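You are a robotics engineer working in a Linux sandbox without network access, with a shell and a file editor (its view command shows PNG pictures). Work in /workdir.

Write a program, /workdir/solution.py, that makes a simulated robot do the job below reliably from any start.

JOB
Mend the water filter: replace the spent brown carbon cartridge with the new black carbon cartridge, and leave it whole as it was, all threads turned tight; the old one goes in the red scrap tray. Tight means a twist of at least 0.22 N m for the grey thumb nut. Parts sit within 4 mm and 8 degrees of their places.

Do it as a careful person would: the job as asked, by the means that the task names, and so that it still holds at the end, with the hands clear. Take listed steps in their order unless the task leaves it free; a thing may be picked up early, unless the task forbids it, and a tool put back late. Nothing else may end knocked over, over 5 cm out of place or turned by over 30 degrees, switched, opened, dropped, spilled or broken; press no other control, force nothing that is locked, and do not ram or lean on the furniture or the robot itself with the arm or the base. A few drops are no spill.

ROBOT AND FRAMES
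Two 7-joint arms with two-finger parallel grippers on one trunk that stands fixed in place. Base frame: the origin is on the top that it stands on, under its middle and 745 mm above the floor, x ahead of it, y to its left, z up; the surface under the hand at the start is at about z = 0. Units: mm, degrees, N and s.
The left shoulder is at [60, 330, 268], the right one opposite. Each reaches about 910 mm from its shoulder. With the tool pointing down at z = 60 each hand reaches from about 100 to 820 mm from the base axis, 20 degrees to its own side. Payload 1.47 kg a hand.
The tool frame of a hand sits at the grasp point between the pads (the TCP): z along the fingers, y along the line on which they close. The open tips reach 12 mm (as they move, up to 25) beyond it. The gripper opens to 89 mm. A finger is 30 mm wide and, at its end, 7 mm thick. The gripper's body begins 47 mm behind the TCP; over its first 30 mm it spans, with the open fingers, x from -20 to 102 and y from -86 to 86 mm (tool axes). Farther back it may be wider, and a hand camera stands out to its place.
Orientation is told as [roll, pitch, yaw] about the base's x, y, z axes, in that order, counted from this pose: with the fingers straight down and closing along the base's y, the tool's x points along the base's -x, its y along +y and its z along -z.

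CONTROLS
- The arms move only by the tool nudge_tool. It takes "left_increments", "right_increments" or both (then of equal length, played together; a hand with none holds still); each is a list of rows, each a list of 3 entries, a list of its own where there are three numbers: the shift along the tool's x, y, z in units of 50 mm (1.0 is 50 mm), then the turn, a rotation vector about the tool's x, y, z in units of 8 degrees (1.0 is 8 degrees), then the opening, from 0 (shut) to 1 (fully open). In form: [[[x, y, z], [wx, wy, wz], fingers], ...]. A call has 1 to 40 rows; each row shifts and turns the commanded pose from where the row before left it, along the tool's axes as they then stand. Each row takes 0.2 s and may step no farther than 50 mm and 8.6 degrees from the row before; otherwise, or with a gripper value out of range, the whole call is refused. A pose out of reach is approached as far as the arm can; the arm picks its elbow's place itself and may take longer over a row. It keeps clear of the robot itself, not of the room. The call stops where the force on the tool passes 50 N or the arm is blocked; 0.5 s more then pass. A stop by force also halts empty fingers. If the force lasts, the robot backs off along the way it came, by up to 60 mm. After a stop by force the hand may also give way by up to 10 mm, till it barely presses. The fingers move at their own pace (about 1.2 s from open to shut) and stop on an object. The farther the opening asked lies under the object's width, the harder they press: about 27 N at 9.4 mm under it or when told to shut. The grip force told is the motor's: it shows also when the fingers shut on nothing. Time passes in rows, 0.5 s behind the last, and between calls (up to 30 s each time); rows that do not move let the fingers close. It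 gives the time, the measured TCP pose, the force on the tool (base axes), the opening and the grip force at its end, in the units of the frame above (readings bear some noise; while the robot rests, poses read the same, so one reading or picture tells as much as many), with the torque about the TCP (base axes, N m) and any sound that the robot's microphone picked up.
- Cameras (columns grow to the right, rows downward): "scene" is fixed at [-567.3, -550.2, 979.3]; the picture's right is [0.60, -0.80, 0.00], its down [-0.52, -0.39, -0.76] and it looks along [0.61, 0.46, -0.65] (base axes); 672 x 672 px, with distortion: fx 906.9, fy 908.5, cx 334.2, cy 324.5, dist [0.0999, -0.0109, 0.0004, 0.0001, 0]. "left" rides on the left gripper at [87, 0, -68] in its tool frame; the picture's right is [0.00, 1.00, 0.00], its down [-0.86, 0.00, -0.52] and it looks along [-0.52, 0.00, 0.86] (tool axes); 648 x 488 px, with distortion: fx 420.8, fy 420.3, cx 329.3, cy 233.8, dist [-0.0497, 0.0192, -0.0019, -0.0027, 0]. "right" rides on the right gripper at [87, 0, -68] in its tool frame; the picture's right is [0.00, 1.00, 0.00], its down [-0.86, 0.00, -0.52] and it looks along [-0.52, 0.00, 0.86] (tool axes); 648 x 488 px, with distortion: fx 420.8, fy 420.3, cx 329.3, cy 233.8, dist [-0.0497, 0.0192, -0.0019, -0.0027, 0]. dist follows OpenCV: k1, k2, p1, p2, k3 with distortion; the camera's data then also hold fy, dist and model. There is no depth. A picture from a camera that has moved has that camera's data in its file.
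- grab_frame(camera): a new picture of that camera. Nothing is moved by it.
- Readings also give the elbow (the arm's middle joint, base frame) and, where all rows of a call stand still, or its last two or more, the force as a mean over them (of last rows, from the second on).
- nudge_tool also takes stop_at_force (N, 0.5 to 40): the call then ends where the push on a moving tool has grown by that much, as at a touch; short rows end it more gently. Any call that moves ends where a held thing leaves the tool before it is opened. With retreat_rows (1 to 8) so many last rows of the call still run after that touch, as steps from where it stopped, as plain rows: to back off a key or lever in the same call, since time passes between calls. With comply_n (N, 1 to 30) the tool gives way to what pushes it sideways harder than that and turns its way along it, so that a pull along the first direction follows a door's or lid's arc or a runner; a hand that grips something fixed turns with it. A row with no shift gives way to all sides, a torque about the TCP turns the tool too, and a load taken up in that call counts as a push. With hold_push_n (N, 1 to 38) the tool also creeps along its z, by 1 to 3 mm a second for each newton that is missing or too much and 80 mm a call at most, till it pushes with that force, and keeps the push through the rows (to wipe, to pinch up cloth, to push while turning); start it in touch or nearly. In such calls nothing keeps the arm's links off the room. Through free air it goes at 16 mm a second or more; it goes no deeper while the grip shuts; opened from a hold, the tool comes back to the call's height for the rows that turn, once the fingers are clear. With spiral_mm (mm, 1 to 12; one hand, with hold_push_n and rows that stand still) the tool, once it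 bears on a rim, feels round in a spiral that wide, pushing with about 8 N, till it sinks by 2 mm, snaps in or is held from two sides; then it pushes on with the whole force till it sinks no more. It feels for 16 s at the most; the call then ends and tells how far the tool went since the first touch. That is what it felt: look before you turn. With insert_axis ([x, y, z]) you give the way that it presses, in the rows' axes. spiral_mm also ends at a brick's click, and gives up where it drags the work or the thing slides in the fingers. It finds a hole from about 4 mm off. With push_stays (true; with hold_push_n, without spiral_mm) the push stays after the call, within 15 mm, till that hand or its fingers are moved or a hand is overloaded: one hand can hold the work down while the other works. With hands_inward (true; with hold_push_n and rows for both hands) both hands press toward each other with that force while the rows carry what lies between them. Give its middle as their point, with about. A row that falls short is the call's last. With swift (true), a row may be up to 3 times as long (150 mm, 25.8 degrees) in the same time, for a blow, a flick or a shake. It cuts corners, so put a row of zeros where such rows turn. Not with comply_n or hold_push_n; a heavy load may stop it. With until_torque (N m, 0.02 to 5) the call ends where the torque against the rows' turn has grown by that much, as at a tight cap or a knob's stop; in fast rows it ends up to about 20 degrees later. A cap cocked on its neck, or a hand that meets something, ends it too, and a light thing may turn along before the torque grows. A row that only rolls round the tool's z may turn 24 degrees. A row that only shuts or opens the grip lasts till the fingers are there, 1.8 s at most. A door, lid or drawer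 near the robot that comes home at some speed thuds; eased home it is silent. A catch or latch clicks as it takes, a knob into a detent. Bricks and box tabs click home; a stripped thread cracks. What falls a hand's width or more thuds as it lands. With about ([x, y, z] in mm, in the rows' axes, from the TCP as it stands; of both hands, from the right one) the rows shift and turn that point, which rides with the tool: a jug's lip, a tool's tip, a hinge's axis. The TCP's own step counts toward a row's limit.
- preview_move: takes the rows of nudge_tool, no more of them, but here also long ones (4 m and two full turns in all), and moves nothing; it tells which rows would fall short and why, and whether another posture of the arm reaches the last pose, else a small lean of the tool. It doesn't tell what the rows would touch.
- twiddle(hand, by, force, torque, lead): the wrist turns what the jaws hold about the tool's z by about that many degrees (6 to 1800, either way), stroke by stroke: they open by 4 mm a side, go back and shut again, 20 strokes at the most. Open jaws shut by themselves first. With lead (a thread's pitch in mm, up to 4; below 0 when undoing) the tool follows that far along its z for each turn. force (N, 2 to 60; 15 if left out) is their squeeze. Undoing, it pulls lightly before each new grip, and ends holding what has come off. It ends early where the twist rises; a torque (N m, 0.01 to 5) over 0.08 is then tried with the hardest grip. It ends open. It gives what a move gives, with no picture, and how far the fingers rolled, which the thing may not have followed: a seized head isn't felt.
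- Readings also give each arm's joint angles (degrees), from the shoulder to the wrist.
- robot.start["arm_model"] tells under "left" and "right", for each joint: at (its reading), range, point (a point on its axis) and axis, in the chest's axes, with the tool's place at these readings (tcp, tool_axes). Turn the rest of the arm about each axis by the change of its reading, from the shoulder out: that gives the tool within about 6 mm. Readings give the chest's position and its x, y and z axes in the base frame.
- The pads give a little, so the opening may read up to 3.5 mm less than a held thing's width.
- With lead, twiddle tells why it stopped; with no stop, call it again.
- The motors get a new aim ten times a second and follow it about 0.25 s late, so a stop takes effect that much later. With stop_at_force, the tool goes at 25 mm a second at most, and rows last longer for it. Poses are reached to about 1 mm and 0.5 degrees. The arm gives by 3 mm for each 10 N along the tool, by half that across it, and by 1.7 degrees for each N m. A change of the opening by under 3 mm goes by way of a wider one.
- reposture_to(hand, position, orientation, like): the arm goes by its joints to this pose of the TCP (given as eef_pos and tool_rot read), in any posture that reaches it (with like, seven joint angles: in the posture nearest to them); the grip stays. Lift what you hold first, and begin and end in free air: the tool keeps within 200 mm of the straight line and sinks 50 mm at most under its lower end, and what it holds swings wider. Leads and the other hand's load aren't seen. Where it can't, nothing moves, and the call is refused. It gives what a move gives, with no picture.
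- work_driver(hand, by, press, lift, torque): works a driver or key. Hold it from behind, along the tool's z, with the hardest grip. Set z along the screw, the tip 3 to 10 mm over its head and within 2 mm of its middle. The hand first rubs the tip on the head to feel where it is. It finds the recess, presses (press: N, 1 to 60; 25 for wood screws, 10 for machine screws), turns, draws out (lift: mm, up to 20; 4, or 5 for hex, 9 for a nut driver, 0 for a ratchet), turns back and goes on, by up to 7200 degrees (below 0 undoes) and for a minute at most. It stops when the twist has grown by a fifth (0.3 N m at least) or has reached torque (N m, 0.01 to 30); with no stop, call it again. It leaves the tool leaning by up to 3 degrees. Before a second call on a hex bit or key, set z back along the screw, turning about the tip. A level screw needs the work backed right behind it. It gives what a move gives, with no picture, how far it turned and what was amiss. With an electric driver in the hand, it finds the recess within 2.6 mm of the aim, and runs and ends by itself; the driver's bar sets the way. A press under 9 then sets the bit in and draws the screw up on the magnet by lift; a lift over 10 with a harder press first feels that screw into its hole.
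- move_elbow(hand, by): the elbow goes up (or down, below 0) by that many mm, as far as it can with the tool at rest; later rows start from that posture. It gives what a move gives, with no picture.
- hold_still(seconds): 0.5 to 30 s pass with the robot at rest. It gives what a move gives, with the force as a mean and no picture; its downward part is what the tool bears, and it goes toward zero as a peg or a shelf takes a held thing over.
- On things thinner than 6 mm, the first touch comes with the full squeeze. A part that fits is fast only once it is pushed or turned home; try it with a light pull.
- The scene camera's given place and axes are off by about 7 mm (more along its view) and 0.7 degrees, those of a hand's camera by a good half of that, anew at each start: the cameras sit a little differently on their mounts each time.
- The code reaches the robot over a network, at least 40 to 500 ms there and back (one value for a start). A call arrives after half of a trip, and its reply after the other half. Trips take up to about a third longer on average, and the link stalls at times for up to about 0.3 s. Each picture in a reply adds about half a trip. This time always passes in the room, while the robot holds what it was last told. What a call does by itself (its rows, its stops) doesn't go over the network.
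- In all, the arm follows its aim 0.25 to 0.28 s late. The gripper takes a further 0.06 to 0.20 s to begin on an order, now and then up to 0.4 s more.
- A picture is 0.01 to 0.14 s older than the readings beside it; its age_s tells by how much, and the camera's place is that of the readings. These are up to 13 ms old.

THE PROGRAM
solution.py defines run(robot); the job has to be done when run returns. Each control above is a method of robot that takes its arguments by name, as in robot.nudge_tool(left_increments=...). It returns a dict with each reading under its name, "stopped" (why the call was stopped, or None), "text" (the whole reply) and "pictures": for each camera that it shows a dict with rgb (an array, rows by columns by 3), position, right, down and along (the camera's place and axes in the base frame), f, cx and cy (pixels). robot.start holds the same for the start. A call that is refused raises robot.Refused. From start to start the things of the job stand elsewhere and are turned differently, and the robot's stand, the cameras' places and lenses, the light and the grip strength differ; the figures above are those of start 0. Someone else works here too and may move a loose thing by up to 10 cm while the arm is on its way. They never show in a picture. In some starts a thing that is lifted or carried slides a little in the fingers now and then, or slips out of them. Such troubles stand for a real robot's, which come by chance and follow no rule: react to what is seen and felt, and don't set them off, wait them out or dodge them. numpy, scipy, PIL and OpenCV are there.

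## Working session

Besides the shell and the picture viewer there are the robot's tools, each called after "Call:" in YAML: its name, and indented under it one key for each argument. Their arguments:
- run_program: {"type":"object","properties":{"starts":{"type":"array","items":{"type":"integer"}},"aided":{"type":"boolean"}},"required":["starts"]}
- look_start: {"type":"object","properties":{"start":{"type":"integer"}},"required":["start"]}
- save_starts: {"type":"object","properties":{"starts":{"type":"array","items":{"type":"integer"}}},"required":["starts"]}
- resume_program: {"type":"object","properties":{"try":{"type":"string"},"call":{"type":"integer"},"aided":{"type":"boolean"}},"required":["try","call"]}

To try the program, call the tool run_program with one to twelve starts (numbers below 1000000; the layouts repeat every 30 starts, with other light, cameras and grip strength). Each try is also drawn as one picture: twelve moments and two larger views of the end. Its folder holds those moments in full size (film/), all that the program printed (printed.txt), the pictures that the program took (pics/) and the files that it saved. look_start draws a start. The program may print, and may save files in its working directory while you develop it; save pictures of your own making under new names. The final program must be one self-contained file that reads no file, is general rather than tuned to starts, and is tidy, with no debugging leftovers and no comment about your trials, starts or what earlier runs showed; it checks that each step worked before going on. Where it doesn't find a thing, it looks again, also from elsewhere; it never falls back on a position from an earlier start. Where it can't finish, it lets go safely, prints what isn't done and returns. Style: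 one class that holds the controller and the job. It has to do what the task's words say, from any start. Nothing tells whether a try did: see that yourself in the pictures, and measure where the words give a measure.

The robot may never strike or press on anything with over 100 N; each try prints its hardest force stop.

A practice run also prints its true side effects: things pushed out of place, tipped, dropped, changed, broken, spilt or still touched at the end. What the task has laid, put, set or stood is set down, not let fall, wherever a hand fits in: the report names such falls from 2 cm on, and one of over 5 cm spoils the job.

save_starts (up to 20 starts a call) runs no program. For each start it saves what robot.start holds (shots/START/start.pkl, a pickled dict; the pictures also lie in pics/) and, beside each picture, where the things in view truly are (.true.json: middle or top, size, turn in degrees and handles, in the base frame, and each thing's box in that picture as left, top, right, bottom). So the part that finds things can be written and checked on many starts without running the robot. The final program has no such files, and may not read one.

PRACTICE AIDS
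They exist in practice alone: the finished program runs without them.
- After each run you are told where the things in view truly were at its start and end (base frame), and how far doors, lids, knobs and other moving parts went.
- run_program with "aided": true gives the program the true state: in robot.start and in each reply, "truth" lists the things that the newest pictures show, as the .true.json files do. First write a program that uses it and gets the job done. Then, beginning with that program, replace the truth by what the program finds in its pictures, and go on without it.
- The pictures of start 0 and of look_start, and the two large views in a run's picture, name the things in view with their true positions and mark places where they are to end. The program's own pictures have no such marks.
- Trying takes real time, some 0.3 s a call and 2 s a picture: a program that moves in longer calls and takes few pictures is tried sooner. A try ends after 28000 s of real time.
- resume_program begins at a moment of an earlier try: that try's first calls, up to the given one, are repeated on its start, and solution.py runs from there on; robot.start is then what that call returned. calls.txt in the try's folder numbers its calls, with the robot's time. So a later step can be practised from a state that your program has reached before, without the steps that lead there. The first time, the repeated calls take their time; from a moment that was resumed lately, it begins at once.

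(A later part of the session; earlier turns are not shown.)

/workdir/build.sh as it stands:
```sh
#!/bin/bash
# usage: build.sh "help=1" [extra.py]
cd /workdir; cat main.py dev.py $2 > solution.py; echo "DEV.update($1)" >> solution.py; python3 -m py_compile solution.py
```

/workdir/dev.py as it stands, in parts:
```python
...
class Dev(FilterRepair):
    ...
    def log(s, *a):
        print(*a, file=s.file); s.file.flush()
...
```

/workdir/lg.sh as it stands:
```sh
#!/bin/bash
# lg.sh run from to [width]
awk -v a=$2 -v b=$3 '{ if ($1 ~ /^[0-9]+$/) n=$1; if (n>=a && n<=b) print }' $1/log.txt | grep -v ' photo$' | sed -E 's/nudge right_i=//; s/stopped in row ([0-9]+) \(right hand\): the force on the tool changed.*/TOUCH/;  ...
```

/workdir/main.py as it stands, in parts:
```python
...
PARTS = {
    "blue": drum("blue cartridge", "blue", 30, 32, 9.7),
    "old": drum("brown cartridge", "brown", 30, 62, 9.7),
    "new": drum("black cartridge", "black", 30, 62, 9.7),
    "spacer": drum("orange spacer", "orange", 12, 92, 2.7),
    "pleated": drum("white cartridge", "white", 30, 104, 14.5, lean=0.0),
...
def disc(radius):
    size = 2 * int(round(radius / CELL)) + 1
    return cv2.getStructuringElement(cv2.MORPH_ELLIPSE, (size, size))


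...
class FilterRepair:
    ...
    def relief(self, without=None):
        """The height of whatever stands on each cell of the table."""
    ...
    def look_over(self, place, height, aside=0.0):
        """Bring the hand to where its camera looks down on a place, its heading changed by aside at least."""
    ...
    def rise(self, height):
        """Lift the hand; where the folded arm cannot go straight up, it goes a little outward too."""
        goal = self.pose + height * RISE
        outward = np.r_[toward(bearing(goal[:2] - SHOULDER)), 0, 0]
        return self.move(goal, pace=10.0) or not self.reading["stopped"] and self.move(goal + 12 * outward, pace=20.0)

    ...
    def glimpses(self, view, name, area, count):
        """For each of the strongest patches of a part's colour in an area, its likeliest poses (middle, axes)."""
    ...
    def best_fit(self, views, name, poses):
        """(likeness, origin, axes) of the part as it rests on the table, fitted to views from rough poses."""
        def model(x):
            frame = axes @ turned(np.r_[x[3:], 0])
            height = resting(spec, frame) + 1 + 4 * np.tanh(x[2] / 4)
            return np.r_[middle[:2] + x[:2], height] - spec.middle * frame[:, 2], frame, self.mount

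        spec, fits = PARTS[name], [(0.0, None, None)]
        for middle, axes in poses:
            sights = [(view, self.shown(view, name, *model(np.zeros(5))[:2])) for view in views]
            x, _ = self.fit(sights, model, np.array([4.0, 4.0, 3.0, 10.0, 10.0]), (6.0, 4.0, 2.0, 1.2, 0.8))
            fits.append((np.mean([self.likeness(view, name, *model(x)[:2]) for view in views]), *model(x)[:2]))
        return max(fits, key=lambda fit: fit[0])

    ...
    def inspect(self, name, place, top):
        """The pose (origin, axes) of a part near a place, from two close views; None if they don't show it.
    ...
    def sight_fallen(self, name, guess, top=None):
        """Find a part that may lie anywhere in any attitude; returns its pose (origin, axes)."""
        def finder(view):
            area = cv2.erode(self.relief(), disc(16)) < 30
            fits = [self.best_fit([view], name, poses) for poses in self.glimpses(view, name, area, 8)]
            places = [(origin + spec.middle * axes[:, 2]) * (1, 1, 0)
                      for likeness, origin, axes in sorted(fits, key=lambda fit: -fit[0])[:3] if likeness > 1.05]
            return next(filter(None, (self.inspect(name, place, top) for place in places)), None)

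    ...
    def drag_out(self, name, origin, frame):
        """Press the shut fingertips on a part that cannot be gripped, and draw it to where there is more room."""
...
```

```bash
cd /workdir; ./lg.sh runs/024_start50 0 400 190 | head -150
```

```text
 SLIP nut [130. 47. 152. 135. 0.]
115 t=166/1 1 p[131.1,46.9,152.5] r[0,0,-45] F[-0.6,0.6,0.1] T0.01 w55.8 q[73,-10,6,141,2,50,-57] e568 
117 t=168/2 6 p[130.9,48.0,249.6] r[0,0,-40] F[0.1,0.1,-0.4] T-0.01 w88.8 q[73,-17,6,131,2,66,-62] e561 
118 t=169/2 1 p[130.9,48.0,249.5] r[0,0,-40] F[-0.7,0.8,0.4] T-0.01 w88.8 q[73,-17,6,131,2,66,-62] e561 
 best 1 1.50 (array([108., -5., 6.]),array([-0. ,-0.02,-1. ]))
 best 1 1.03 (array([ 57.,-256., 21.]),array([ 0.11,-0.65, 0.75]))
 best 1 1.24 (array([242.,-75., 23.]),array([ 0.66,-0.37, 0.65]))
 best 1 1.14 (array([198.,-87., 20.]),array([-0.25,-0.83, 0.5 ]))
 best 1 0.97 (array([260.,-13., 19.]),array([0.94,0.27,0.19]))
121 t=179/12 22 p[108.8,-5.6,144.1] r[0,0,-158] F[0.1,0.1,0.4] T0.02 w88.8 q[55,-23,26,152,13,50,49] e552 
122 t=180/13 1 p[108.7,-5.7,144.2] r[0,0,-158] F[0.4,0.7,-1.8] T0.01 w88.8 q[55,-23,26,152,13,50,49] e558 
125 t=184/16 12 p[109.1,-5.1,186.4] r[0,0,-98] F[0.5,0.2,0.7] T0.0 w88.8 q[66,-26,15,148,8,57,-7] e555 
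126 t=184/17 1 p[109.2,-5.1,186.6] r[0,0,-98] F[-0.5,0.5,0.8] T-0.01 w88.8 q[66,-26,15,148,8,57,-7] e555 
 best 2 1.40 (array([108., -5., 6.]),array([-0. ,-0.01,-1. ]))
 hole 5.34
 INSPECT nut [108. -5. 0.] (array([108.4, -5.1, 7. ]),180,0) true [109.0,-5.0,7.0] 180 130.0
=== STEP 1 nut park call 127
 HOVER 0 None [] []
 RESCUE nut call 127
 HOVER 0 None [] []
 HOVER 0 None [] []
 LIFT False None
 DRAG
129 t=191/24 12 p[120.2,-3.0,98.6] r[0,-35,-128] F[0.5,0.4,0.3] T0.05 w0.0 q[58,12,15,126,9,76,16] e543 
 HOVER 2 [118. -4. 43. 52. 35.] [-5] [-5]
130 t=195/27 13 stop_at=4.0 p[118.9,-3.2,42.5] r[0,-35,-128] F[-0.1,-0.6,1.8] T0.0 w0.0 q[61,19,11,127,9,67,15] e527 TOUCH
131 t=198/32 15 hold_pu=5.0 p[118.9,70.1,42.4] r[0,-35,-128] F[-0.1,-0.8,5.0] T-0.03 w0.0 q[63,30,12,111,8,73,19] e496 
132 t=200/33 5 p[118.9,69.9,81.1] r[0,-35,-128] F[-0.1,0.1,-0.9] T0.03 w0.0 q[63,26,13,110,9,78,20] e513 
134 t=204/34 13 p[109.2,-6.5,248.2] r[0,0,-128] F[0.2,-0.8,0.2] T0.01 w88.9 q[64,-30,15,140,8,69,22] e548 
135 t=204/35 1 p[109.2,-6.3,248.3] r[0,0,-128] F[0.6,-0.2,-0.7] T0.02 w88.9 q[64,-30,15,140,8,69,22] e548 
 best 1 1.63 (array([ 263.,-126., 21.]),array([0.85,0.53,0.06]))
 best 1 1.07 (array([168.,-65., 21.]),array([ 0.75, 0.49,-0.45]))
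138 t=212/44 15 p[262.7,-127.1,142.1] r[0,0,165] F[1.0,-0.3,-0.2] T-0.01 w88.9 q[37,-30,8,160,6,51,55] e548 
139 t=213/45 1 p[262.6,-127.2,142.1] r[0,0,165] F[0.3,0.1,-0.6] T0.0 w88.9 q[37,-30,8,160,6,51,55] e545 
142 t=220/49 25 p[264.0,-126.9,142.0] r[0,0,-45] F[-1.0,0.4,-0.2] T0.0 w88.9 q[67,-32,-23,159,-15,52,-78] e543 
143 t=220/49 1 p[263.8,-127.0,141.8] r[0,0,-45] F[-0.8,0.3,-0.5] T0.0 w88.9 q[67,-32,-23,159,-15,52,-78] e543 
 best 2 0.89 (array([232.,-78., 21.]),array([-0.45, 0.89, 0.11]))
 INSPECT nut [ 263. -126. 0.] None true [109.0,67.0,7.0] 180 130.0
146 t=227/56 14 p[168.0,-65.8,177.9] r[0,0,-112] F[0.2,0.1,-0.8] T0.0 w88.9 q[63,-35,4,156,3,58,-3] e537 
147 t=228/57 1 p[168.1,-65.9,178.0] r[0,0,-112] F[0.4,-0.2,-0.3] T0.0 w88.9 q[63,-35,4,156,3,58,-3] e537 
150 t=231/59 10 p[167.5,-65.4,178.7] r[0,0,-172] F[0.7,-0.2,-0.7] T-0.03 w88.9 q[50,-36,17,156,12,59,50] e536 
151 t=232/60 1 p[167.5,-65.5,178.6] r[0,0,-172] F[-0.2,0.1,-0.7] T-0.01 w88.9 q[50,-36,17,156,12,59,50] e536 
 best 2 0.61 (array([211.,-89., 17.]),array([-0.14, 0.98,-0.17]))
 INSPECT nut [168. -65. 0.] None true [109.0,67.0,7.0] 180 130.0
154 t=238/67 12 p[107.1,-6.0,338.9] r[0,0,-128] F[0.1,-0.2,0.4] T-0.01 w88.9 q[62,-31,15,126,8,84,22] e544 
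155 t=239/67 1 p[107.1,-6.1,338.8] r[0,0,-128] F[0.0,0.7,0.7] T0.02 w88.9 q[62,-31,15,126,8,84,22] e544 
 best 1 0.98 (array([169.,-60., 20.]),array([0.94,0.28,0.18]))
 best 1 0.96 (array([241.,-85., 17.]),array([0.89,0.46,0.01]))
 best 1 1.03 (array([ 289.,-137., 21.]),array([0.77,0.63,0.13]))
158 t=248/76 18 p[365.9,-338.3,415.6] r[0,31,-80] F[-0.1,0.5,0.2] T0.0 w88.9 q[76,-65,-48,111,-17,102,-64] e423 
159 t=250/78 move_ hand=right by=300.0 p[365.4,-338.1,416.1] r[0,31,-80] F[0.3,0.7,-0.7] T0.01 w88.9 q[-12,-22,-9,110,24,106,-116] e560 right hand out of reach,approached as far as the arm c
160 t=251/78 1 p[365.2,-337.9,416.2] r[0,31,-80] F[-0.3,-1.2,0.4] T-0.01 w88.9 q[-12,-22,-9,111,24,106,-116] e560 
 best 1 1.10 (array([ 534.,-218., 20.]),array([0.12,0.97,0.19]))
163 t=259/86 15 p[475.4,-232.9,297.3] r[0,31,-167] F[-0.6,-0.1,-0.9] T-0.04 w88.9 q[-29,-40,37,144,40,43,-30] e521 
164 t=260/87 move_ hand=right by=300.0 p[474.9,-233.3,297.2] r[0,31,-167] F[0.7,0.1,0.3] T-0.02 w88.9 q[4,-32,9,147,10,34,-7] e545 right hand out of reach,approached as far as the arm can: r
165 t=261/87 1 p[475.0,-233.4,297.6] r[0,31,-167] F[-0.1,-0.9,-0.4] T-0.05 w88.9 q[3,-32,9,147,10,34,-8] e545 
 best 1 1.06 (array([ 553.,-206., 20.]),array([-0.98, 0.13,-0.12]))
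 INSPECT nut [ 534. -218. 0.] None true [109.0,67.0,7.0] 180 130.0
168 t=267/93 21 p[269.8,-225.1,419.0] r[0,31,-40] F[-0.1,-1.0,0.1] T0.0 w88.9 q[54,-39,-32,116,10,109,-108] e524 
169 t=269/93 move_ hand=right by=300.0 p[269.9,-225.1,418.9] r[0,31,-40] F[-0.3,0.0,0.0] T0.01 w88.9 q[9,-29,-5,115,22,116,-129] e548 right hand out of reach,approached as far as the arm can
170 t=270/94 1 p[269.9,-225.1,419.0] r[0,31,-40] F[0.2,-0.1,0.1] T0.02 w88.9 q[9,-29,-5,114,22,116,-129] e548 
 best 1 1.03 (array([107., 68., 6.]),array([-0.07, 0.01,-1. ]))
 best 1 1.14 (array([260.,-13., 21.]),array([ 0.8 , 0.57,-0.19]))
 best 1 1.07 (array([415.,122., 18.]),array([ 0.96,-0.13, 0.25]))
 best 1 0.98 (array([ 313.,-211., 20.]),array([-0.98, 0.06,-0.16]))
 best 1 1.10 (array([162.,-18., 20.]),array([-0.75,-0.65,-0.14]))
173 t=278/103 17 p[259.4,-15.5,177.6] r[0,0,-122] F[0.3,0.0,0.5] T-0.03 w88.9 q[-18,-43,67,138,43,69,-34] e495 
174 t=280/104 move_ hand=right by=300.0 p[259.2,-15.5,177.7] r[0,0,-122] F[-0.3,0.4,-0.2] T0.03 w88.9 q[25,-18,32,141,12,54,-9] e559 right hand out of reach,approached as far as the arm can:
175 t=281/104 1 p[259.1,-15.3,178.1] r[0,0,-122] F[-0.5,0.0,-0.4] T0.02 w88.9 q[24,-18,32,141,12,55,-9] e559 
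178 t=284/107 10 p[259.9,-13.7,178.8] r[0,0,177] F[0.0,-0.5,-0.4] T0.01 w88.9 q[15,-20,41,141,16,56,48] e558 
179 t=284/107 1 p[259.8,-13.7,178.8] r[0,0,178] F[0.3,-0.5,0.1] T-0.01 w88.9 q[15,-20,41,141,16,56,48] e558 
 best 2 0.87 (array([249.,-71., 16.]),array([ 0.68,-0.72, 0.1 ]))
 INSPECT nut [260. -13. 0.] None true [109.0,67.0,7.0] 180 130.0
182 t=289/113 6 p[162.5,-19.0,179.1] r[0,0,-168] F[0.6,0.0,-0.2] T-0.01 w88.9 q[29,-32,40,148,24,60,40] e537 
183 t=290/113 1 p[162.6,-18.8,179.1] r[0,0,-168] F[-0.7,0.1,-0.5] T0.02 w88.9 q[29,-32,40,148,24,60,40] e539 
186 t=295/116 20 p[162.4,-18.6,179.2] r[0,0,-48] F[-0.2,-0.7,0.0] T-0.01 w88.9 q[54,-26,17,149,9,56,-68] e551 
187 t=296/117 1 p[162.4,-18.7,179.1] r[0,0,-48] F[0.1,0.0,-0.7] T0.02 w88.9 q[54,-26,17,149,9,56,-68] e551 
 best 2 0.69 (array([185., 17., 21.]),array([0.09,1. ,0.01]))
 INSPECT nut [162. -18. 0.] None true [109.0,67.0,7.0] 180 130.0
190 t=303/123 16 p[414.1,121.3,252.0] r[0,0,-38] F[0.2,-0.1,1.0] T-0.02 w88.9 q[44,20,9,88,-3,73,-88] e527 
191 t=304/123 1 p[413.9,121.3,252.2] r[0,0,-38] F[0.0,0.3,-0.6] T-0.04 w88.9 q[44,20,9,88,-3,73,-88] e527 
194 t=307/126 11 p[421.3,165.9,293.6] r[0,0,-98] F[-0.8,0.5,-0.1] T0.0 w88.9 q[52,29,2,67,-1,84,-27] e500 
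195 t=308/126 1 p[421.3,165.8,293.6] r[0,0,-98] F[0.5,-0.4,-0.1] T0.03 w88.9 q[52,29,3,67,-1,84,-27] e500 
 best 2 0.85 (array([418.,118., 18.]),array([ 0.99,-0.11, 0.02]))
 INSPECT nut [415. 122. 0.] None true [109.0,67.0,7.0] 180 130.0
198 t=315/133 16 p[279.5,90.3,420.3] r[0,31,-10] F[0.2,0.0,-0.5] T-0.02 w88.9 q[36,14,14,72,25,109,-114] e544 
199 t=316/133 1 p[279.7,90.3,420.1] r[0,31,-10] F[0.0,1.0,-0.7] T0.02 w88.9 q[36,14,14,72,25,109,-114] e544 
 best 1 1.06 (array([ 69.,-266., 21.]),array([ 0.11, 0.9 ,-0.43]))
 best 1 1.20 (array([260.,-46., 21.]),array([-0.91, 0.19,-0.37]))
 best 1 1.11 (array([ 87.,-272., 21.]),array([-0.4 ,-0.8 , 0.44]))
202 t=323/141 10 p[259.9,-46.2,177.8] r[0,0,-35] F[0.2,-0.6,0.0] T-0.03 w88.9 q[38,-21,16,146,7,55,-96] e561 
203 t=324/142 1 p[259.8,-46.3,177.7] r[0,0,-35] F[-0.3,0.3,-0.1] T-0.02 w88.9 q[38,-21,16,146,7,55,-96] e557 
206 t=329/145 20 p[259.6,-47.3,179.0] r[0,0,-155] F[0.8,-0.5,-0.6] T0.0 w88.9 q[16,-26,37,146,18,57,15] e549 
207 t=330/146 1 p[259.7,-47.4,178.9] r[0,0,-155] F[0.3,0.1,0.6] T0.04 w88.9 q[16,-26,37,146,18,57,15] e549 
 best 2 0.84 (array([249.,-86., 19.]),array([-0.68,-0.69,-0.22]))
 INSPECT nut [260. -46. 0.] None true [109.0,67.0,7.0] 180 130.0
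210 t=336/153 11 p[123.1,-189.8,188.1] r[0,0,-115] F[0.4,-0.4,-0.3] T0.0 w88.9 q[44,-78,17,171,17,88,-19] e376 
211 t=337/154 1 p[123.3,-189.6,188.3] r[0,0,-115] F[0.6,-0.9,-1.0] T0.0 w88.9 q[44,-78,17,170,17,88,-19] e379 
214 t=341/157 14 p[221.1,-261.1,210.1] r[0,0,-175] F[0.2,-0.5,-0.1] T-0.05 w88.9 q[9,-69,10,166,10,83,7] e423 
215 t=342/157 1 p[221.1,-261.0,210.0] r[0,0,-175] F[-0.2,0.6,0.3] T0.04 w88.9 q[9,-69,10,165,10,83,7] e427 
 best 2 1.01 (array([ 101.,-287., 17.]),array([ 0.55, 0.64,-0.54]))
 INSPECT nut [ 87. -272. 0.] None true [109.0,67.0,7.0] 180 130.0
218 t=349/164 15 p[81.6,-179.3,187.1] r[0,0,-98] F[0.2,0.3,-0.2] T-0.03 w88.9 q[55,-81,20,171,20,90,-24] e361 
219 t=350/165 1 p[81.8,-179.4,187.1] r[0,0,-98] F[0.1,0.0,-0.4] T-0.01 w88.9 q[55,-81,20,171,20,90,-24] e365 
222 t=354/167 14 p[194.5,-217.7,209.8] r[0,0,-158] F[1.6,-0.2,0.2] T0.01 w88.9 q[20,-70,15,165,14,84,2] e416 
223 t=355/168 1 p[194.5,-217.7,209.7] r[0,0,-158] F[-0.4,-0.7,-0.7] T-0.02 w88.9 q[20,-70,15,165,14,84,2] e416 
 best 2 1.06 (array([ 102.,-281., 24.]),array([ 0.59, 0.71,-0.39]))
 INSPECT nut [ 69. -266. 0.] None true [109.0,67.0,7.0] 180 130.0
225 t=359/173 1 p[194.5,-217.7,209.7] r[0,0,-158] F[0.0,-0.5,-0.5] T0.02 w88.9 q[20,-70,15,165,14,84,2] e416 
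226 t=360/174 4 p[194.3,-218.8,239.3] r[0,0,-158] F[-0.8,0.0,0.1] T0.02 w88.9 q[19,-69,13,160,12,88,2] e422 
```

```bash
cd /workdir; cat > ed.py <<'E'
class Ed:
    def __init__(s, f='main.py'): s.f = f; s.s = open(f).read()
    def rep(s, a, b):
        assert s.s.count(a) == 1, (s.s.count(a), a)
        s.s = s.s.replace(a, b)
    def span(s, a, b, new):
        i = s.s.index(a); j = s.s.index(b, i); s.s = s.s[:i] + new + s.s[j:]
    def save(s): open(s.f, 'w').write(s.s)
E
python3 - <<'E'
from ed import Ed
e=Ed()
e.span('''        def finder(view):
            area = cv2.erode''','''        self.lying.pop(name, None)
        self.fallen.pop(name, None)
        origin, axes = self.search''','''        def finder(view):
            solid = cv2.morphologyEx(np.uint8(self.relief() > 14), cv2.MORPH_OPEN, disc(32))
            finds = []
            for poses in self.glimpses(view, name, solid == 0, 8):
                likeness, origin, axes = self.best_fit([view], name, poses)
                place = (origin + spec.middle * axes[:, 2]) * (1, 1, 0)
                doubts = sum(np.linalg.norm(place - other) < 25 for other in inspected)
                finds.append((likeness - 0.3 * doubts - 0.0006 * np.linalg.norm(place - guess), place))
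            for merit, place in sorted(finds, key=lambda find: -find[0])[:3]:
                found = self.inspect(name, place, top) if merit > 0.9 else None
                if found:
                    return found
                inspected.append(place)
            return None

        spec, inspected = PARTS[name], []
''')
e.rep("self.look_over(place, height + 90, aside=40)]","self.look_over(place, height + 90, aside=85)]")
e.rep('''        """Press the shut fingertips on a part that cannot be gripped, and draw it to where there is more room."""''','''        """Press the shut fingertips on a part that cannot be gripped, and draw it to a roomier place, returned."""''')
e.rep('''                self.rise(40.0)
                return
        raise RuntimeError(f"the hand cannot''','''                self.rise(40.0)
                return centre + pull[:3]
        raise RuntimeError(f"the hand cannot''')
e.rep('''            self.drag_out(name, origin, frame)
            self.sight_fallen(name, origin)
''','''            self.sight_fallen(name, self.drag_out(name, origin, frame), frame[:, 2])
''')
e.save()
E
./build.sh "state='/workdir/runs/021_start50/slip114.pkl', call=114, oldground=1, until=2"
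cat > rs.sh <<'E'
#!/bin/bash
# rescue summary
for r in "$@"; do echo "### $r"; grep -E '^  (SLIP|DROP|RESCUE|INSPECT|HOVER|LIFT|DRAG|NOSET|NOT DROPPED)|Traceback|Error|   hole|   best 2|leant|REFUSED' $r/log.txt | sed -E 's/array\(//g; s/np.float64//g; s/[][()]/ /g; s/, /,/g; s/\.( |,)/\1/g; s/ ,/,/g' | tr -s ' ' | tr '\n' '|' | sed -E 's/\| ?(SLIP|DROP|RESCUE)/\n\1/g' | cut -c1-${W:-420}; echo; done
E
chmod +x rs.sh
```

```text
(no output)
```

Call:
resume_program:
  try: "021_start50"
  call: 114
  aided: true

```text
start 50: the program ran to its end; ended at 170 s after 5 calls; force stops 0; side effects: none; picture: runs/025_start50/film.png
truly, at the start (base frame, mm): water filter base middle [221.0, -34.0, 91.0], turned -104.0 degrees; blue mineral cartridge middle [210.0, -31.0, 47.0], turned -104.0 degrees; new black carbon cartridge middle [283.0, -229.0, 19.0], turned 99.0 degrees; orange spacer disc middle [210.0, -31.0, 98.0], turned -104.0 degrees; white pleated cartridge middle [210.0, -31.0, 119.0], turned -104.0 degrees; clear filter housing middle [210.0, -31.0, 94.0], turned -104.0 degrees; grey thumb nut middle [210.0, -31.0, 163.0], turned -104.0 degrees; yellow end cap middle [210.0, -31.0, 180.0], turned -104.0 degrees; spent brown carbon cartridge middle [210.0, -31.0, 77.0], turned -104.0 degrees; purifier scrap top [270.0, 169.0, 4.0], turned -91.0 degrees; water filter leaflet middle [492.0, -5.0, 133.0], turned -98.0 degrees; red scrap tray middle [270.0, 169.0, 6.0], turned -91.0 degrees; green tray middle [262.0, -236.0, 6.0], turned -93.0 degrees
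truly, at the end (base frame, mm): water filter base middle [221.0, -34.0, 91.0], turned -104.0 degrees; blue mineral cartridge middle [210.0, -31.0, 47.0], turned -104.0 degrees; new black carbon cartridge middle [283.0, -229.0, 19.0], turned 99.0 degrees; orange spacer disc middle [210.0, -31.0, 98.0], turned -104.0 degrees; white pleated cartridge middle [210.0, -31.0, 119.0], turned -104.0 degrees; clear filter housing middle [210.0, -31.0, 94.0], turned -104.0 degrees; grey thumb nut middle [125.0, 4.0, 7.0], turned -7.0 degrees; yellow end cap middle [169.0, 89.0, 8.0], turned -81.0 degrees; spent brown carbon cartridge middle [210.0, -31.0, 77.0], turned -104.0 degrees; purifier scrap top [270.0, 169.0, 4.0], turned -91.0 degrees; red scrap tray middle [270.0, 169.0, 6.0], turned -91.0 degrees; water filter leaflet middle [492.0, -5.0, 133.0], turned -98.0 degrees; green tray middle [262.0, -236.0, 6.0], turned -93.0 degrees; rice cooker lid middle [-300.0, 1013.0, 250.0], turned 0.0 degrees; lid middle [-240.0, 795.0, 94.0], turned 0.0 degrees
 self.sight_fallen(name, fell)
    ~~~~~~~~~~~~~~~~~^^^^^^^^^^^^
  File "solution.py", line 1329, in sight_fallen
    origin, axes = self.search(finder, guess * (1, 1, 0), 250.0, spec.label)
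                   ~~~~~~~~~~~^^^^^^^^^^^^^^^^^^^^^^^^^^^^^^^^^^^^^^^^^^^^^^
  File "solution.py", line 809, in search
    found = finder(self.photo()) if approach() else None
            ~~~~~~^^^^^^^^^^^^^^
  File "solution.py", line 1316, in finder
    place = (origin + spec.middle * axes[:, 2]) * (1, 1, 0)
                                    ~~~~^^^^^^
TypeError: 'NoneType' object is not subscriptable
```

```bash
cd /workdir; ./rs.sh runs/025_*; ./lg.sh runs/025_start50 133 400 170 | grep -v best | head -90
```

```text
### runs/025_start50
 SLIP nut 130 47 152 135 0 |Traceback most recent call last :|TypeError: 'NoneType' object is not subscriptable|
```

```bash
cd /workdir; sed -i 's/PARTS\[name\], \[(0.0, None, None)\]/PARTS[name], [(-np.inf, None, None)]/' main.py; ./build.sh "state='/workdir/runs/021_start50/slip114.pkl', call=114, oldground=1, until=2"
```

```text
(no output)
```

Call:
resume_program:
  try: "021_start50"
  call: 114
  aided: true

```text
start 50: the program ran to its end; ended at 438 s after 146 calls; force stops 0; side effects: none; picture: runs/026_start50/film.png
truly, at the start (base frame, mm): water filter base middle [221.0, -34.0, 91.0], turned -104.0 degrees; blue mineral cartridge middle [210.0, -31.0, 47.0], turned -104.0 degrees; new black carbon cartridge middle [283.0, -229.0, 19.0], turned 99.0 degrees; orange spacer disc middle [210.0, -31.0, 98.0], turned -104.0 degrees; white pleated cartridge middle [210.0, -31.0, 119.0], turned -104.0 degrees; clear filter housing middle [210.0, -31.0, 94.0], turned -104.0 degrees; grey thumb nut middle [210.0, -31.0, 163.0], turned -104.0 degrees; yellow end cap middle [210.0, -31.0, 180.0], turned -104.0 degrees; spent brown carbon cartridge middle [210.0, -31.0, 77.0],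 turned -104.0 degrees; purifier scrap top [270.0, 169.0, 4.0], turned -91.0 degrees; water filter leaflet middle [492.0, -5.0, 133.0], turned -98.0 degrees; red scrap tray middle [270.0, 169.0, 6.0], turned -91.0 degrees; green tray middle [262.0, -236.0, 6.0], turned -93.0 degrees
truly, at the end (base frame, mm): water filter base middle [221.0, -34.0, 91.0], turned -104.0 degrees; blue mineral cartridge middle [210.0, -31.0, 47.0], turned -104.0 degrees; clear filter housing middle [210.0, -31.0, 94.0], turned -104.0 degrees; grey thumb nut middle [72.0, 104.0, 7.0], turned -112.0 degrees; yellow end cap middle [169.0, 89.0, 8.0], turned -81.0 degrees; purifier scrap top [270.0, 169.0, 4.0], turned -91.0 degrees; red scrap tray middle [270.0, 169.0, 6.0], turned -91.0 degrees; rice cooker lid middle [-300.0, 1013.0, 250.0], turned 0.0 degrees; water filter leaflet middle [492.0, -5.0, 133.0], turned -98.0 degrees; lid middle [-240.0, 795.0, 94.0], turned 0.0 degrees
Stopped: dev stop. Not done: take off the thumb nut; take off the housing; take off the white cartridge; take off the orange spacer; put the brown cartridge in the red tray; fit the black cartridge; fit the orange spacer; fit the white cartridge; fit the housing; fit the thumb nut; fit the end cap.
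```

```bash
cd /workdir; ./rs.sh runs/026_*; ./lg.sh runs/026_start50 128 400 170 | grep -v best | head -90
```

```text
### runs/026_start50
 SLIP nut 130 47 152 135 0 | best 2 1.64 125, 3, 6 , -0.06, 0.05, 1 | hole 5.19| INSPECT nut 125 3 0 125.3, 3.5, 7 ,180,0 true 125.0,4.0,7.0 180 -7.0| HOVER 0 None 
RESCUE nut call 129| HOVER 0 None | HOVER 0 None | LIFT False None| DRAG| HOVER 11 117 11 39 29 0 3 3 | best 2 1.45 106, 72, 5 , -0 ,-0.03,-1 | hole 5.36| INSPECT nut 105 72 0 105.5, 72.1, 7 ,180,0 true None None None| HOVER 0 None 
RESCUE nut call 147| HOVER 170 106 76 29 90 10 -20 -20 | LIFT True 38, 40, -75.0 , 42, -70.0 , 70, 5.0 | HOVER 6 93 167 25 179 -75 2 2 | best 2 1.64 73,177, 19 , 1 ,0.01,0.03 | INSPECT nut 74 177 0 73.1,176.6, 18.6 ,92,-179 true 73.0,176.0,18.0 90 90.0| HOVER 0 None 
RESCUE nut call 176| HOVER 261 78 177 30 181 -50 -21 1 | LIFT True 38, 36, -50.0 , 37, -55.0 , 38, -45.0 | HOVER 11 76 168 30 179 -50 21 21 | best 2 1.46 71,168, 19 , 1 ,-0.02, 0.01 | INSPECT nut 71 168 0 71.3,168.2, 18.6 ,90,179 true 72.0,168.0,18.0 90 88.0| HOVER 0 None 
RESCUE nut call 208| HOVER 257 69 168 34 179 -10 -3 -3 | LIFT True 38, 15, -75.0 , 16, -70.0 , 31, -10.0 | HOVER 4 86 168 23 179 -75 2 2 | best 2 1.41 75,168, 6 , 0, 0,-1 | hole 4.58| INSPECT nut 75 168 0 74.7,167.9, 7 ,0,0 true 75.0,168.0,7.0 0 128.0|

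128 t=184/16 1 p[126.9,4.8,180.4] r[0,0,-72] F[0.4,0.4,0.8] T0.03 w88.8 q[68,-22,11,146,5,56,-34] e558 
 hole 5.19
 INSPECT nut [125. 3. 0.] (array([125.3, 3.5, 7. ]),180,0) true [125.0,4.0,7.0] 180 -7.0
=== STEP 1 nut park call 129
 HOVER 0 None [] []
 RESCUE nut call 129
 HOVER 0 None [] []
 HOVER 0 None [] []
 LIFT False None
 DRAG
131 t=192/24 16 p[117.6,10.6,69.9] r[0,0,-151] F[0.5,-0.3,0.2] T0.01 w0.0 q[53,-7,28,154,6,33,47] e563 
 HOVER 11 [117. 11. 39. 29. 0.] [3] [3]
132 t=195/26 8 stop_at=4.0 p[117.6,11.6,38.3] r[0,0,-151] F[0.1,-0.4,1.2] T-0.01 w0.0 q[52,0,28,154,0,26,51] e557 TOUCH
133 t=199/30 16 hold_pu=5.0 p[95.0,85.6,38.0] r[0,0,-151] F[1.5,-2.2,6.8] T-0.04 w0.0 q[57,12,27,140,-11,30,65] e546 
134 t=200/31 5 p[93.4,84.9,76.2] r[0,0,-151] F[-0.1,-0.5,-0.6] T0.01 w0.0 q[55,6,30,139,-4,36,60] e556 
136 t=203/33 8 p[101.3,75.6,248.7] r[0,0,-156] F[0.7,-0.4,-0.2] T-0.02 w88.8 q[53,-14,29,127,7,66,54] e565 
137 t=204/33 1 p[100.9,75.8,248.6] r[0,0,-156] F[0.3,0.3,-0.4] T0.01 w88.8 q[53,-14,29,126,7,66,54] e565 
140 t=211/42 5 p[106.2,72.7,144.2] r[0,0,-157] F[-0.6,0.3,0.6] T0.02 w88.8 q[52,-6,31,138,4,48,57] e564 
141 t=212/43 move_ hand=right by=300.0 p[106.2,72.6,144.3] r[0,0,-157] F[-0.1,0.3,-0.8] T-0.01 w88.8 q[52,-6,31,138,4,48,57] e563 right hand out of reach,approached as fa
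142 t=212/43 1 p[106.1,72.7,144.3] r[0,0,-157] F[1.0,-0.1,-0.3] T0.02 w88.8 q[52,-6,31,138,4,48,57] e563 
145 t=216/46 10 p[104.8,71.7,142.7] r[0,0,-97] F[-0.5,-1.0,-1.1] T0.0 w88.8 q[55,-6,28,138,4,48,-2] e566 
146 t=216/46 1 p[104.8,71.7,142.7] r[0,0,-97] F[0.0,-0.4,0.3] T0.0 w88.8 q[55,-6,28,138,4,48,-2] e566 
 hole 5.36
 INSPECT nut [105. 72. 0.] (array([105.5, 72.1, 7. ]),180,0) true None None None
 HOVER 0 None [] []
 RESCUE nut call 147
149 t=223/54 7 p[103.3,73.6,56.7] r[0,-10,-90] F[-0.3,0.3,0.9] T-0.02 w50.0 q[56,13,28,132,-10,47,2] e541 
 HOVER 170 [106. 76. 29. 90. 10.] [-20] [-20]
150 t=223/55 1 p[106.1,75.5,59.1] r[0,-10,-90] F[0.2,0.4,1.0] T-0.02 w50.0 q[56,13,28,132,-10,47,1] e541 
151 t=225/56 7 stop_at=4.0 p[105.0,76.2,29.6] r[0,-10,-90] F[-0.6,0.3,0.2] T0.01 w50.0 q[57,18,26,132,-13,43,4] e532 
152 t=226/56 1 p[106.2,76.4,28.5] r[0,-10,-90] F[-0.9,-0.6,-0.1] T0.02 w50.0 q[57,18,26,132,-13,43,4] e533 
153 t=227/57 1 p[105.0,76.0,28.7] r[0,-10,-90] F[-0.3,0.1,-0.2] T-0.07 w50.0 q[57,18,26,132,-13,43,4] e532 
154 t=229/58 1 p[105.0,76.0,28.8] r[0,-10,-90] F[-1.0,0.4,0.8] T0.02 w37.5 q[57,18,26,132,-13,43,4] e532 
155 t=230/59 1 stop_at=8.0 p[105.2,75.7,42.3] r[0,-10,-90] F[0.5,0.5,0.4] T0.01 w37.5 q[57,16,27,132,-12,45,3] e539 
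156 t=231/59 1 stop_at=5.0 p[105.2,76.0,42.5] r[0,-10,-90] F[0.6,0.4,0.4] T0.05 w37.5 q[57,16,27,132,-12,45,3] e539 
157 t=233/61 2 stop_at=8.0 p[105.8,75.9,72.1] r[0,-10,-90] F[0.2,-0.5,-0.7] T0.01 w37.5 q[56,11,29,131,-8,49,0] e546 
 LIFT True (38,[(40,np.float64(-75.0)),(42,np.float64(-70.0)),(70,np.float64(5.0))])
159 t=238/67 21 p[92.8,168.7,65.1] r[-1,75,-2] F[-0.4,0.4,-0.7] T0.04 w37.5 q[37,54,30,97,41,80,-139] e407 
 HOVER 6 [ 93. 167. 25. 179. -75.] [2] [2]
160 t=240/68 12 stop_at=4.0 p[94.2,168.2,39.5] r[-1,75,-3] F[-0.8,-1.0,0.2] T-0.03 w37.5 q[37,57,30,96,39,78,-140] e390 TOUCH
161 t=242/69 1 p[93.4,167.7,39.2] r[-1,75,-3] F[0.3,0.0,-0.3] T0.02 w55.5 q[37,57,30,96,40,78,-140] e391 
162 t=243/70 4 p[93.7,167.0,68.7] r[-1,75,-3] F[-0.1,-0.9,-0.4] T0.02 w55.5 q[36,53,31,98,40,79,-138] e409 
164 t=248/72 20 p[79.9,170.6,250.2] r[0,0,-32] F[0.8,0.0,0.3] T0.0 w88.4 q[47,7,43,107,-5,68,-56] e551 
165 t=249/73 move_ hand=right by=300.0 p[80.0,170.4,250.1] r[0,0,-32] F[0.4,0.2,0.2] T-0.02 w88.4 q[47,7,43,107,-5,68,-56] e554 right hand out of reach,approached as far 
166 t=250/73 1 p[80.0,170.4,250.1] r[0,0,-32] F[-0.3,-0.1,-0.3] T-0.01 w88.4 q[47,7,43,107,-5,68,-56] e554 
169 t=258/83 10 p[75.0,177.6,143.5] r[0,31,-32] F[-0.2,-0.2,0.3] T0.0 w88.4 q[40,11,40,127,37,39,-97] e548 
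170 t=259/83 1 p[75.1,177.3,143.2] r[0,31,-32] F[0.5,0.7,0.3] T0.03 w88.4 q[41,11,40,128,37,39,-97] e548 
173 t=262/86 10 p[73.6,176.7,144.7] r[0,31,-91] F[-0.4,0.5,-0.3] T0.01 w88.4 q[57,2,30,144,-6,3,4] e559 
174 t=263/87 move_ hand=right by=300.0 p[73.4,176.9,144.7] r[0,31,-91] F[0.0,-0.5,0.1] T0.0 w88.4 q[57,2,30,144,-6,3,4] e560 right hand out of reach,approached as far as 
175 t=264/88 1 p[73.5,176.9,144.7] r[0,31,-91] F[-1.1,-1.3,0.4] T0.0 w88.4 q[57,2,30,144,-6,3,4] e560 
 INSPECT nut [ 74. 177. 0.] (array([ 73.1,176.6, 18.6]),92,-179) true [73.0,176.0,18.0] 90 90.0
 HOVER 0 None [] []
 RESCUE nut call 176
178 t=272/97 16 p[78.7,177.2,76.4] r[0,50,1] F[-0.5,0.3,-0.7] T-0.01 w49.6 q[15,62,66,108,-9,57,-102] e384 
179 t=274/98 move_ hand=right by=300.0 p[78.5,178.0,76.5] r[0,50,1] F[-0.5,-0.9,0.1] T0.02 w49.6 q[61,34,10,105,44,70,-137] e480 right hand out of reach,approached as far
 HOVER 261 [ 78. 177. 30. 181. -50.] [-21] [1]
180 t=275/98 1 p[78.5,176.9,74.1] r[0,50,0] F[-0.2,-0.3,0.7] T-0.01 w49.6 q[61,34,11,105,44,69,-137] e480 
181 t=276/98 1 p[78.5,177.1,75.3] r[0,50,1] F[-0.3,0.6,-0.9] T-0.04 w49.6 q[61,34,11,105,44,70,-137] e480 
182 t=278/100 10 stop_at=4.0 p[79.4,176.4,29.6] r[0,50,1] F[1.0,0.7,-0.4] T0.01 w49.6 q[60,40,11,104,44,66,-140] e458 
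183 t=279/101 1 p[79.4,176.2,29.7] r[0,50,1] F[0.4,-1.2,-0.3] T0.01 w49.6 q[60,40,11,105,44,66,-140] e458 
184 t=280/101 1 p[77.9,176.7,29.6] r[0,50,1] F[0.2,0.4,-0.2] T0.02 w49.6 q[60,40,11,105,44,66,-140] e458 
185 t=281/102 1 p[78.0,176.7,29.5] r[0,50,1] F[0.6,-0.2,0.1] T-0.03 w36.3 q[60,40,11,105,44,66,-140] e458 
186 t=282/103 1 stop_at=8.0 p[77.6,176.3,43.5] r[0,50,1] F[-0.2,1.1,-0.9] T-0.03 w36.3 q[60,38,12,105,43,66,-139] e469 
187 t=283/104 1 stop_at=5.0 p[77.7,176.5,43.4] r[0,50,1] F[0.7,-0.3,-0.9] T-0.02 w36.3 q[60,38,11,105,43,66,-139] e469 
188 t=285/105 2 stop_at=8.0 p[77.9,176.4,73.1] r[0,50,1] F[-0.2,0.4,-0.4] T-0.02 w36.3 q[59,34,12,106,43,69,-136] e480 
 LIFT True (38,[(36,np.float64(-50.0)),(37,np.float64(-55.0)),(38,np.float64(-45.0))])
190 t=287/107 3 p[74.7,168.3,69.4] r[0,50,-1] F[-0.2,1.1,-0.8] T0.01 w36.3 q[59,32,12,109,45,66,-137] e491 
 HOVER 11 [ 76. 168. 30. 179. -50.] [21] [21]
191 t=290/110 12 stop_at=4.0 p[76.4,168.1,29.6] r[0,50,-1] F[-0.2,0.1,1.3] T0.02 w36.3 q[60,38,11,108,46,64,-140] e467 TOUCH
192 t=291/110 1 p[76.4,168.1,29.6] r[0,50,-1] F[0.4,0.0,-0.2] T0.0 w54.5 q[60,38,11,108,46,64,-140] e467 
193 t=293/111 4 p[75.3,168.7,60.1] r[0,50,-1] F[0.0,-1.0,-0.3] T0.0 w54.5 q[60,34,12,109,45,66,-138] e484 
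195 t=296/113 11 p[77.5,168.1,249.6] r[0,0,-32] F[0.7,0.7,0.3] T0.03 w88.2 q[78,5,11,108,-1,67,-59] e556 
196 t=297/114 1 p[77.6,168.2,249.4] r[0,0,-32] F[0.1,1.2,0.4] T-0.01 w88.2 q[78,5,11,108,-1,67,-59] e556 
199 t=311/127 40 p[213.6,24.5,250.4] r[0,0,179] F[0.5,0.8,-0.7] T-0.02 w88.2 q[38,-18,25,130,8,67,60] e561 
200 t=314/129 10 p[114.3,168.3,167.2] r[0,0,179] F[-0.2,1.1,0.0] T-0.04 w88.2 q[47,12,39,115,-9,56,92] e547 
201 t=315/130 move_ hand=right by=300.0 p[114.4,167.9,166.4] r[0,0,179] F[0.1,0.1,0.1] T0.01 w88.2 q[47,12,39,115,-9,55,92] e546 right hand out of reach,approached as far
202 t=316/130 1 p[114.4,167.9,166.4] r[0,0,179] F[-0.4,-0.3,0.0] T0.02 w88.2 q[47,12,39,115,-9,55,92] e546 
205 t=325/135 40 p[245.8,-37.7,224.6] r[0,0,-32] F[0.1,0.3,-0.4] T0.01 w88.2 q[64,-24,-6,140,-3,63,-88] e558 
206 t=328/137 12 p[70.9,166.6,223.2] r[0,0,-31] F[-0.1,-0.6,0.1] T0.01 w88.2 q[76,6,13,111,-1,64,-59] e553 
207 t=329/138 1 p[71.0,166.6,223.3] r[0,0,-31] F[-0.6,-0.2,-1.0] T-0.01 w88.2 q[76,6,13,111,-1,64,-59] e553 
 INSPECT nut [ 71. 168. 0.] (array([ 71.3,168.2, 18.6]),90,179) true [72.0,168.0,18.0] 90 88.0
 HOVER 0 None [] []
 RESCUE nut call 208
210 t=334/145 7 p[67.2,168.6,181.7] r[0,10,-1] F[-0.4,-0.4,0.2] T-0.02 w49.5 q[71,9,15,114,9,58,-98] e548 
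 HOVER 257 [ 69. 168. 34. 179. -10.] [-3] [-3]
211 t=335/145 1 p[68.6,168.2,184.0] r[0,10,-1] F[-1.2,0.9,-0.2] T-0.01 w49.5 q[71,9,15,114,9,58,-98] e550 
212 t=342/148 30 stop_at=4.0 p[70.7,168.7,36.1] r[0,10,-1] F[0.1,0.4,-0.7] T-0.03 w49.5 q[74,24,12,121,9,37,-101] e515 
213 t=343/149 1 p[68.7,168.0,34.7] r[0,10,-1] F[0.5,0.1,-0.4] T-0.02 w49.5 q[74,24,12,121,9,36,-101] e516 
214 t=344/150 1 p[69.5,168.4,34.8] r[0,10,-1] F[0.0,-0.1,-0.9] T0.03 w37.0 q[74,24,12,121,9,36,-101] e514 
215 t=345/151 1 stop_at=8.0 p[69.0,168.8,48.5] r[0,10,-1] F[0.4,-0.1,-0.3] T0.04 w37.0 q[74,22,13,121,9,38,-100] e520 
```

```bash
cd /workdir; ./lg.sh runs/026_start50 216 226 170 | grep -v best; python3 - <<'E'
from PIL import Image
import glob
print(sorted(glob.glob('runs/026_start50/film/*')))
E
```

```text
216 t=346/152 1 stop_at=5.0 p[68.9,168.8,48.5] r[0,10,-1] F[0.7,0.4,-0.7] T0.03 w37.0 q[74,22,13,121,9,38,-100] e520 
217 t=348/154 2 stop_at=8.0 p[68.5,168.1,79.2] r[0,10,-1] F[-0.4,-1.0,-1.0] T0.0 w37.0 q[73,18,13,120,9,43,-100] e529 
 LIFT True (38,[(15,np.float64(-75.0)),(16,np.float64(-70.0)),(31,np.float64(-10.0))])
219 t=353/159 17 p[85.6,169.0,63.2] r[-1,75,-2] F[-0.9,0.4,0.4] T-0.03 w37.0 q[49,50,15,97,51,86,-145] e421 
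 HOVER 4 [ 86. 168. 23. 179. -75.] [2] [2]
220 t=355/161 12 stop_at=4.0 p[85.5,168.3,37.3] r[-1,75,-2] F[-0.3,0.2,-0.1] T-0.06 w37.0 q[50,53,15,95,50,84,-146] e402 TOUCH
221 t=356/162 1 p[85.5,168.4,37.3] r[-1,75,-2] F[0.0,0.5,0.3] T0.0 w54.9 q[50,53,15,95,50,84,-146] e402 
222 t=358/163 4 p[84.4,168.0,65.8] r[-1,75,-2] F[0.8,-0.1,0.7] T0.01 w54.9 q[49,49,16,98,51,85,-144] e421 
224 t=363/165 20 p[75.1,169.8,250.1] r[0,0,-32] F[-0.6,0.3,-0.2] T0.0 w88.8 q[63,6,26,107,-3,68,-58] e555 
225 t=364/166 1 p[75.2,169.6,250.0] r[0,0,-32] F[0.2,-0.6,-0.7] T-0.02 w88.8 q[63,6,26,107,-3,68,-58] e555 
['runs/026_start50/film/00_162s.png', 'runs/026_start50/film/01_184s.png', 'runs/026_start50/film/02_195s.png', 'runs/026_start50/film/03_221s.png', 'runs/026_start50/film/04_248s.png', 'runs/026_start50/film/05_262s.png', 'runs/026_start50/film/06_293s.png', 'runs/026_start50/film/07_311s.png', 'runs/026_start50/film/08_345s.png', 'runs/026_start50/film/09_383s.png', 'runs/026_start50/film/10_408s.png', 'runs/026_start50/film/11_438s.png']
```

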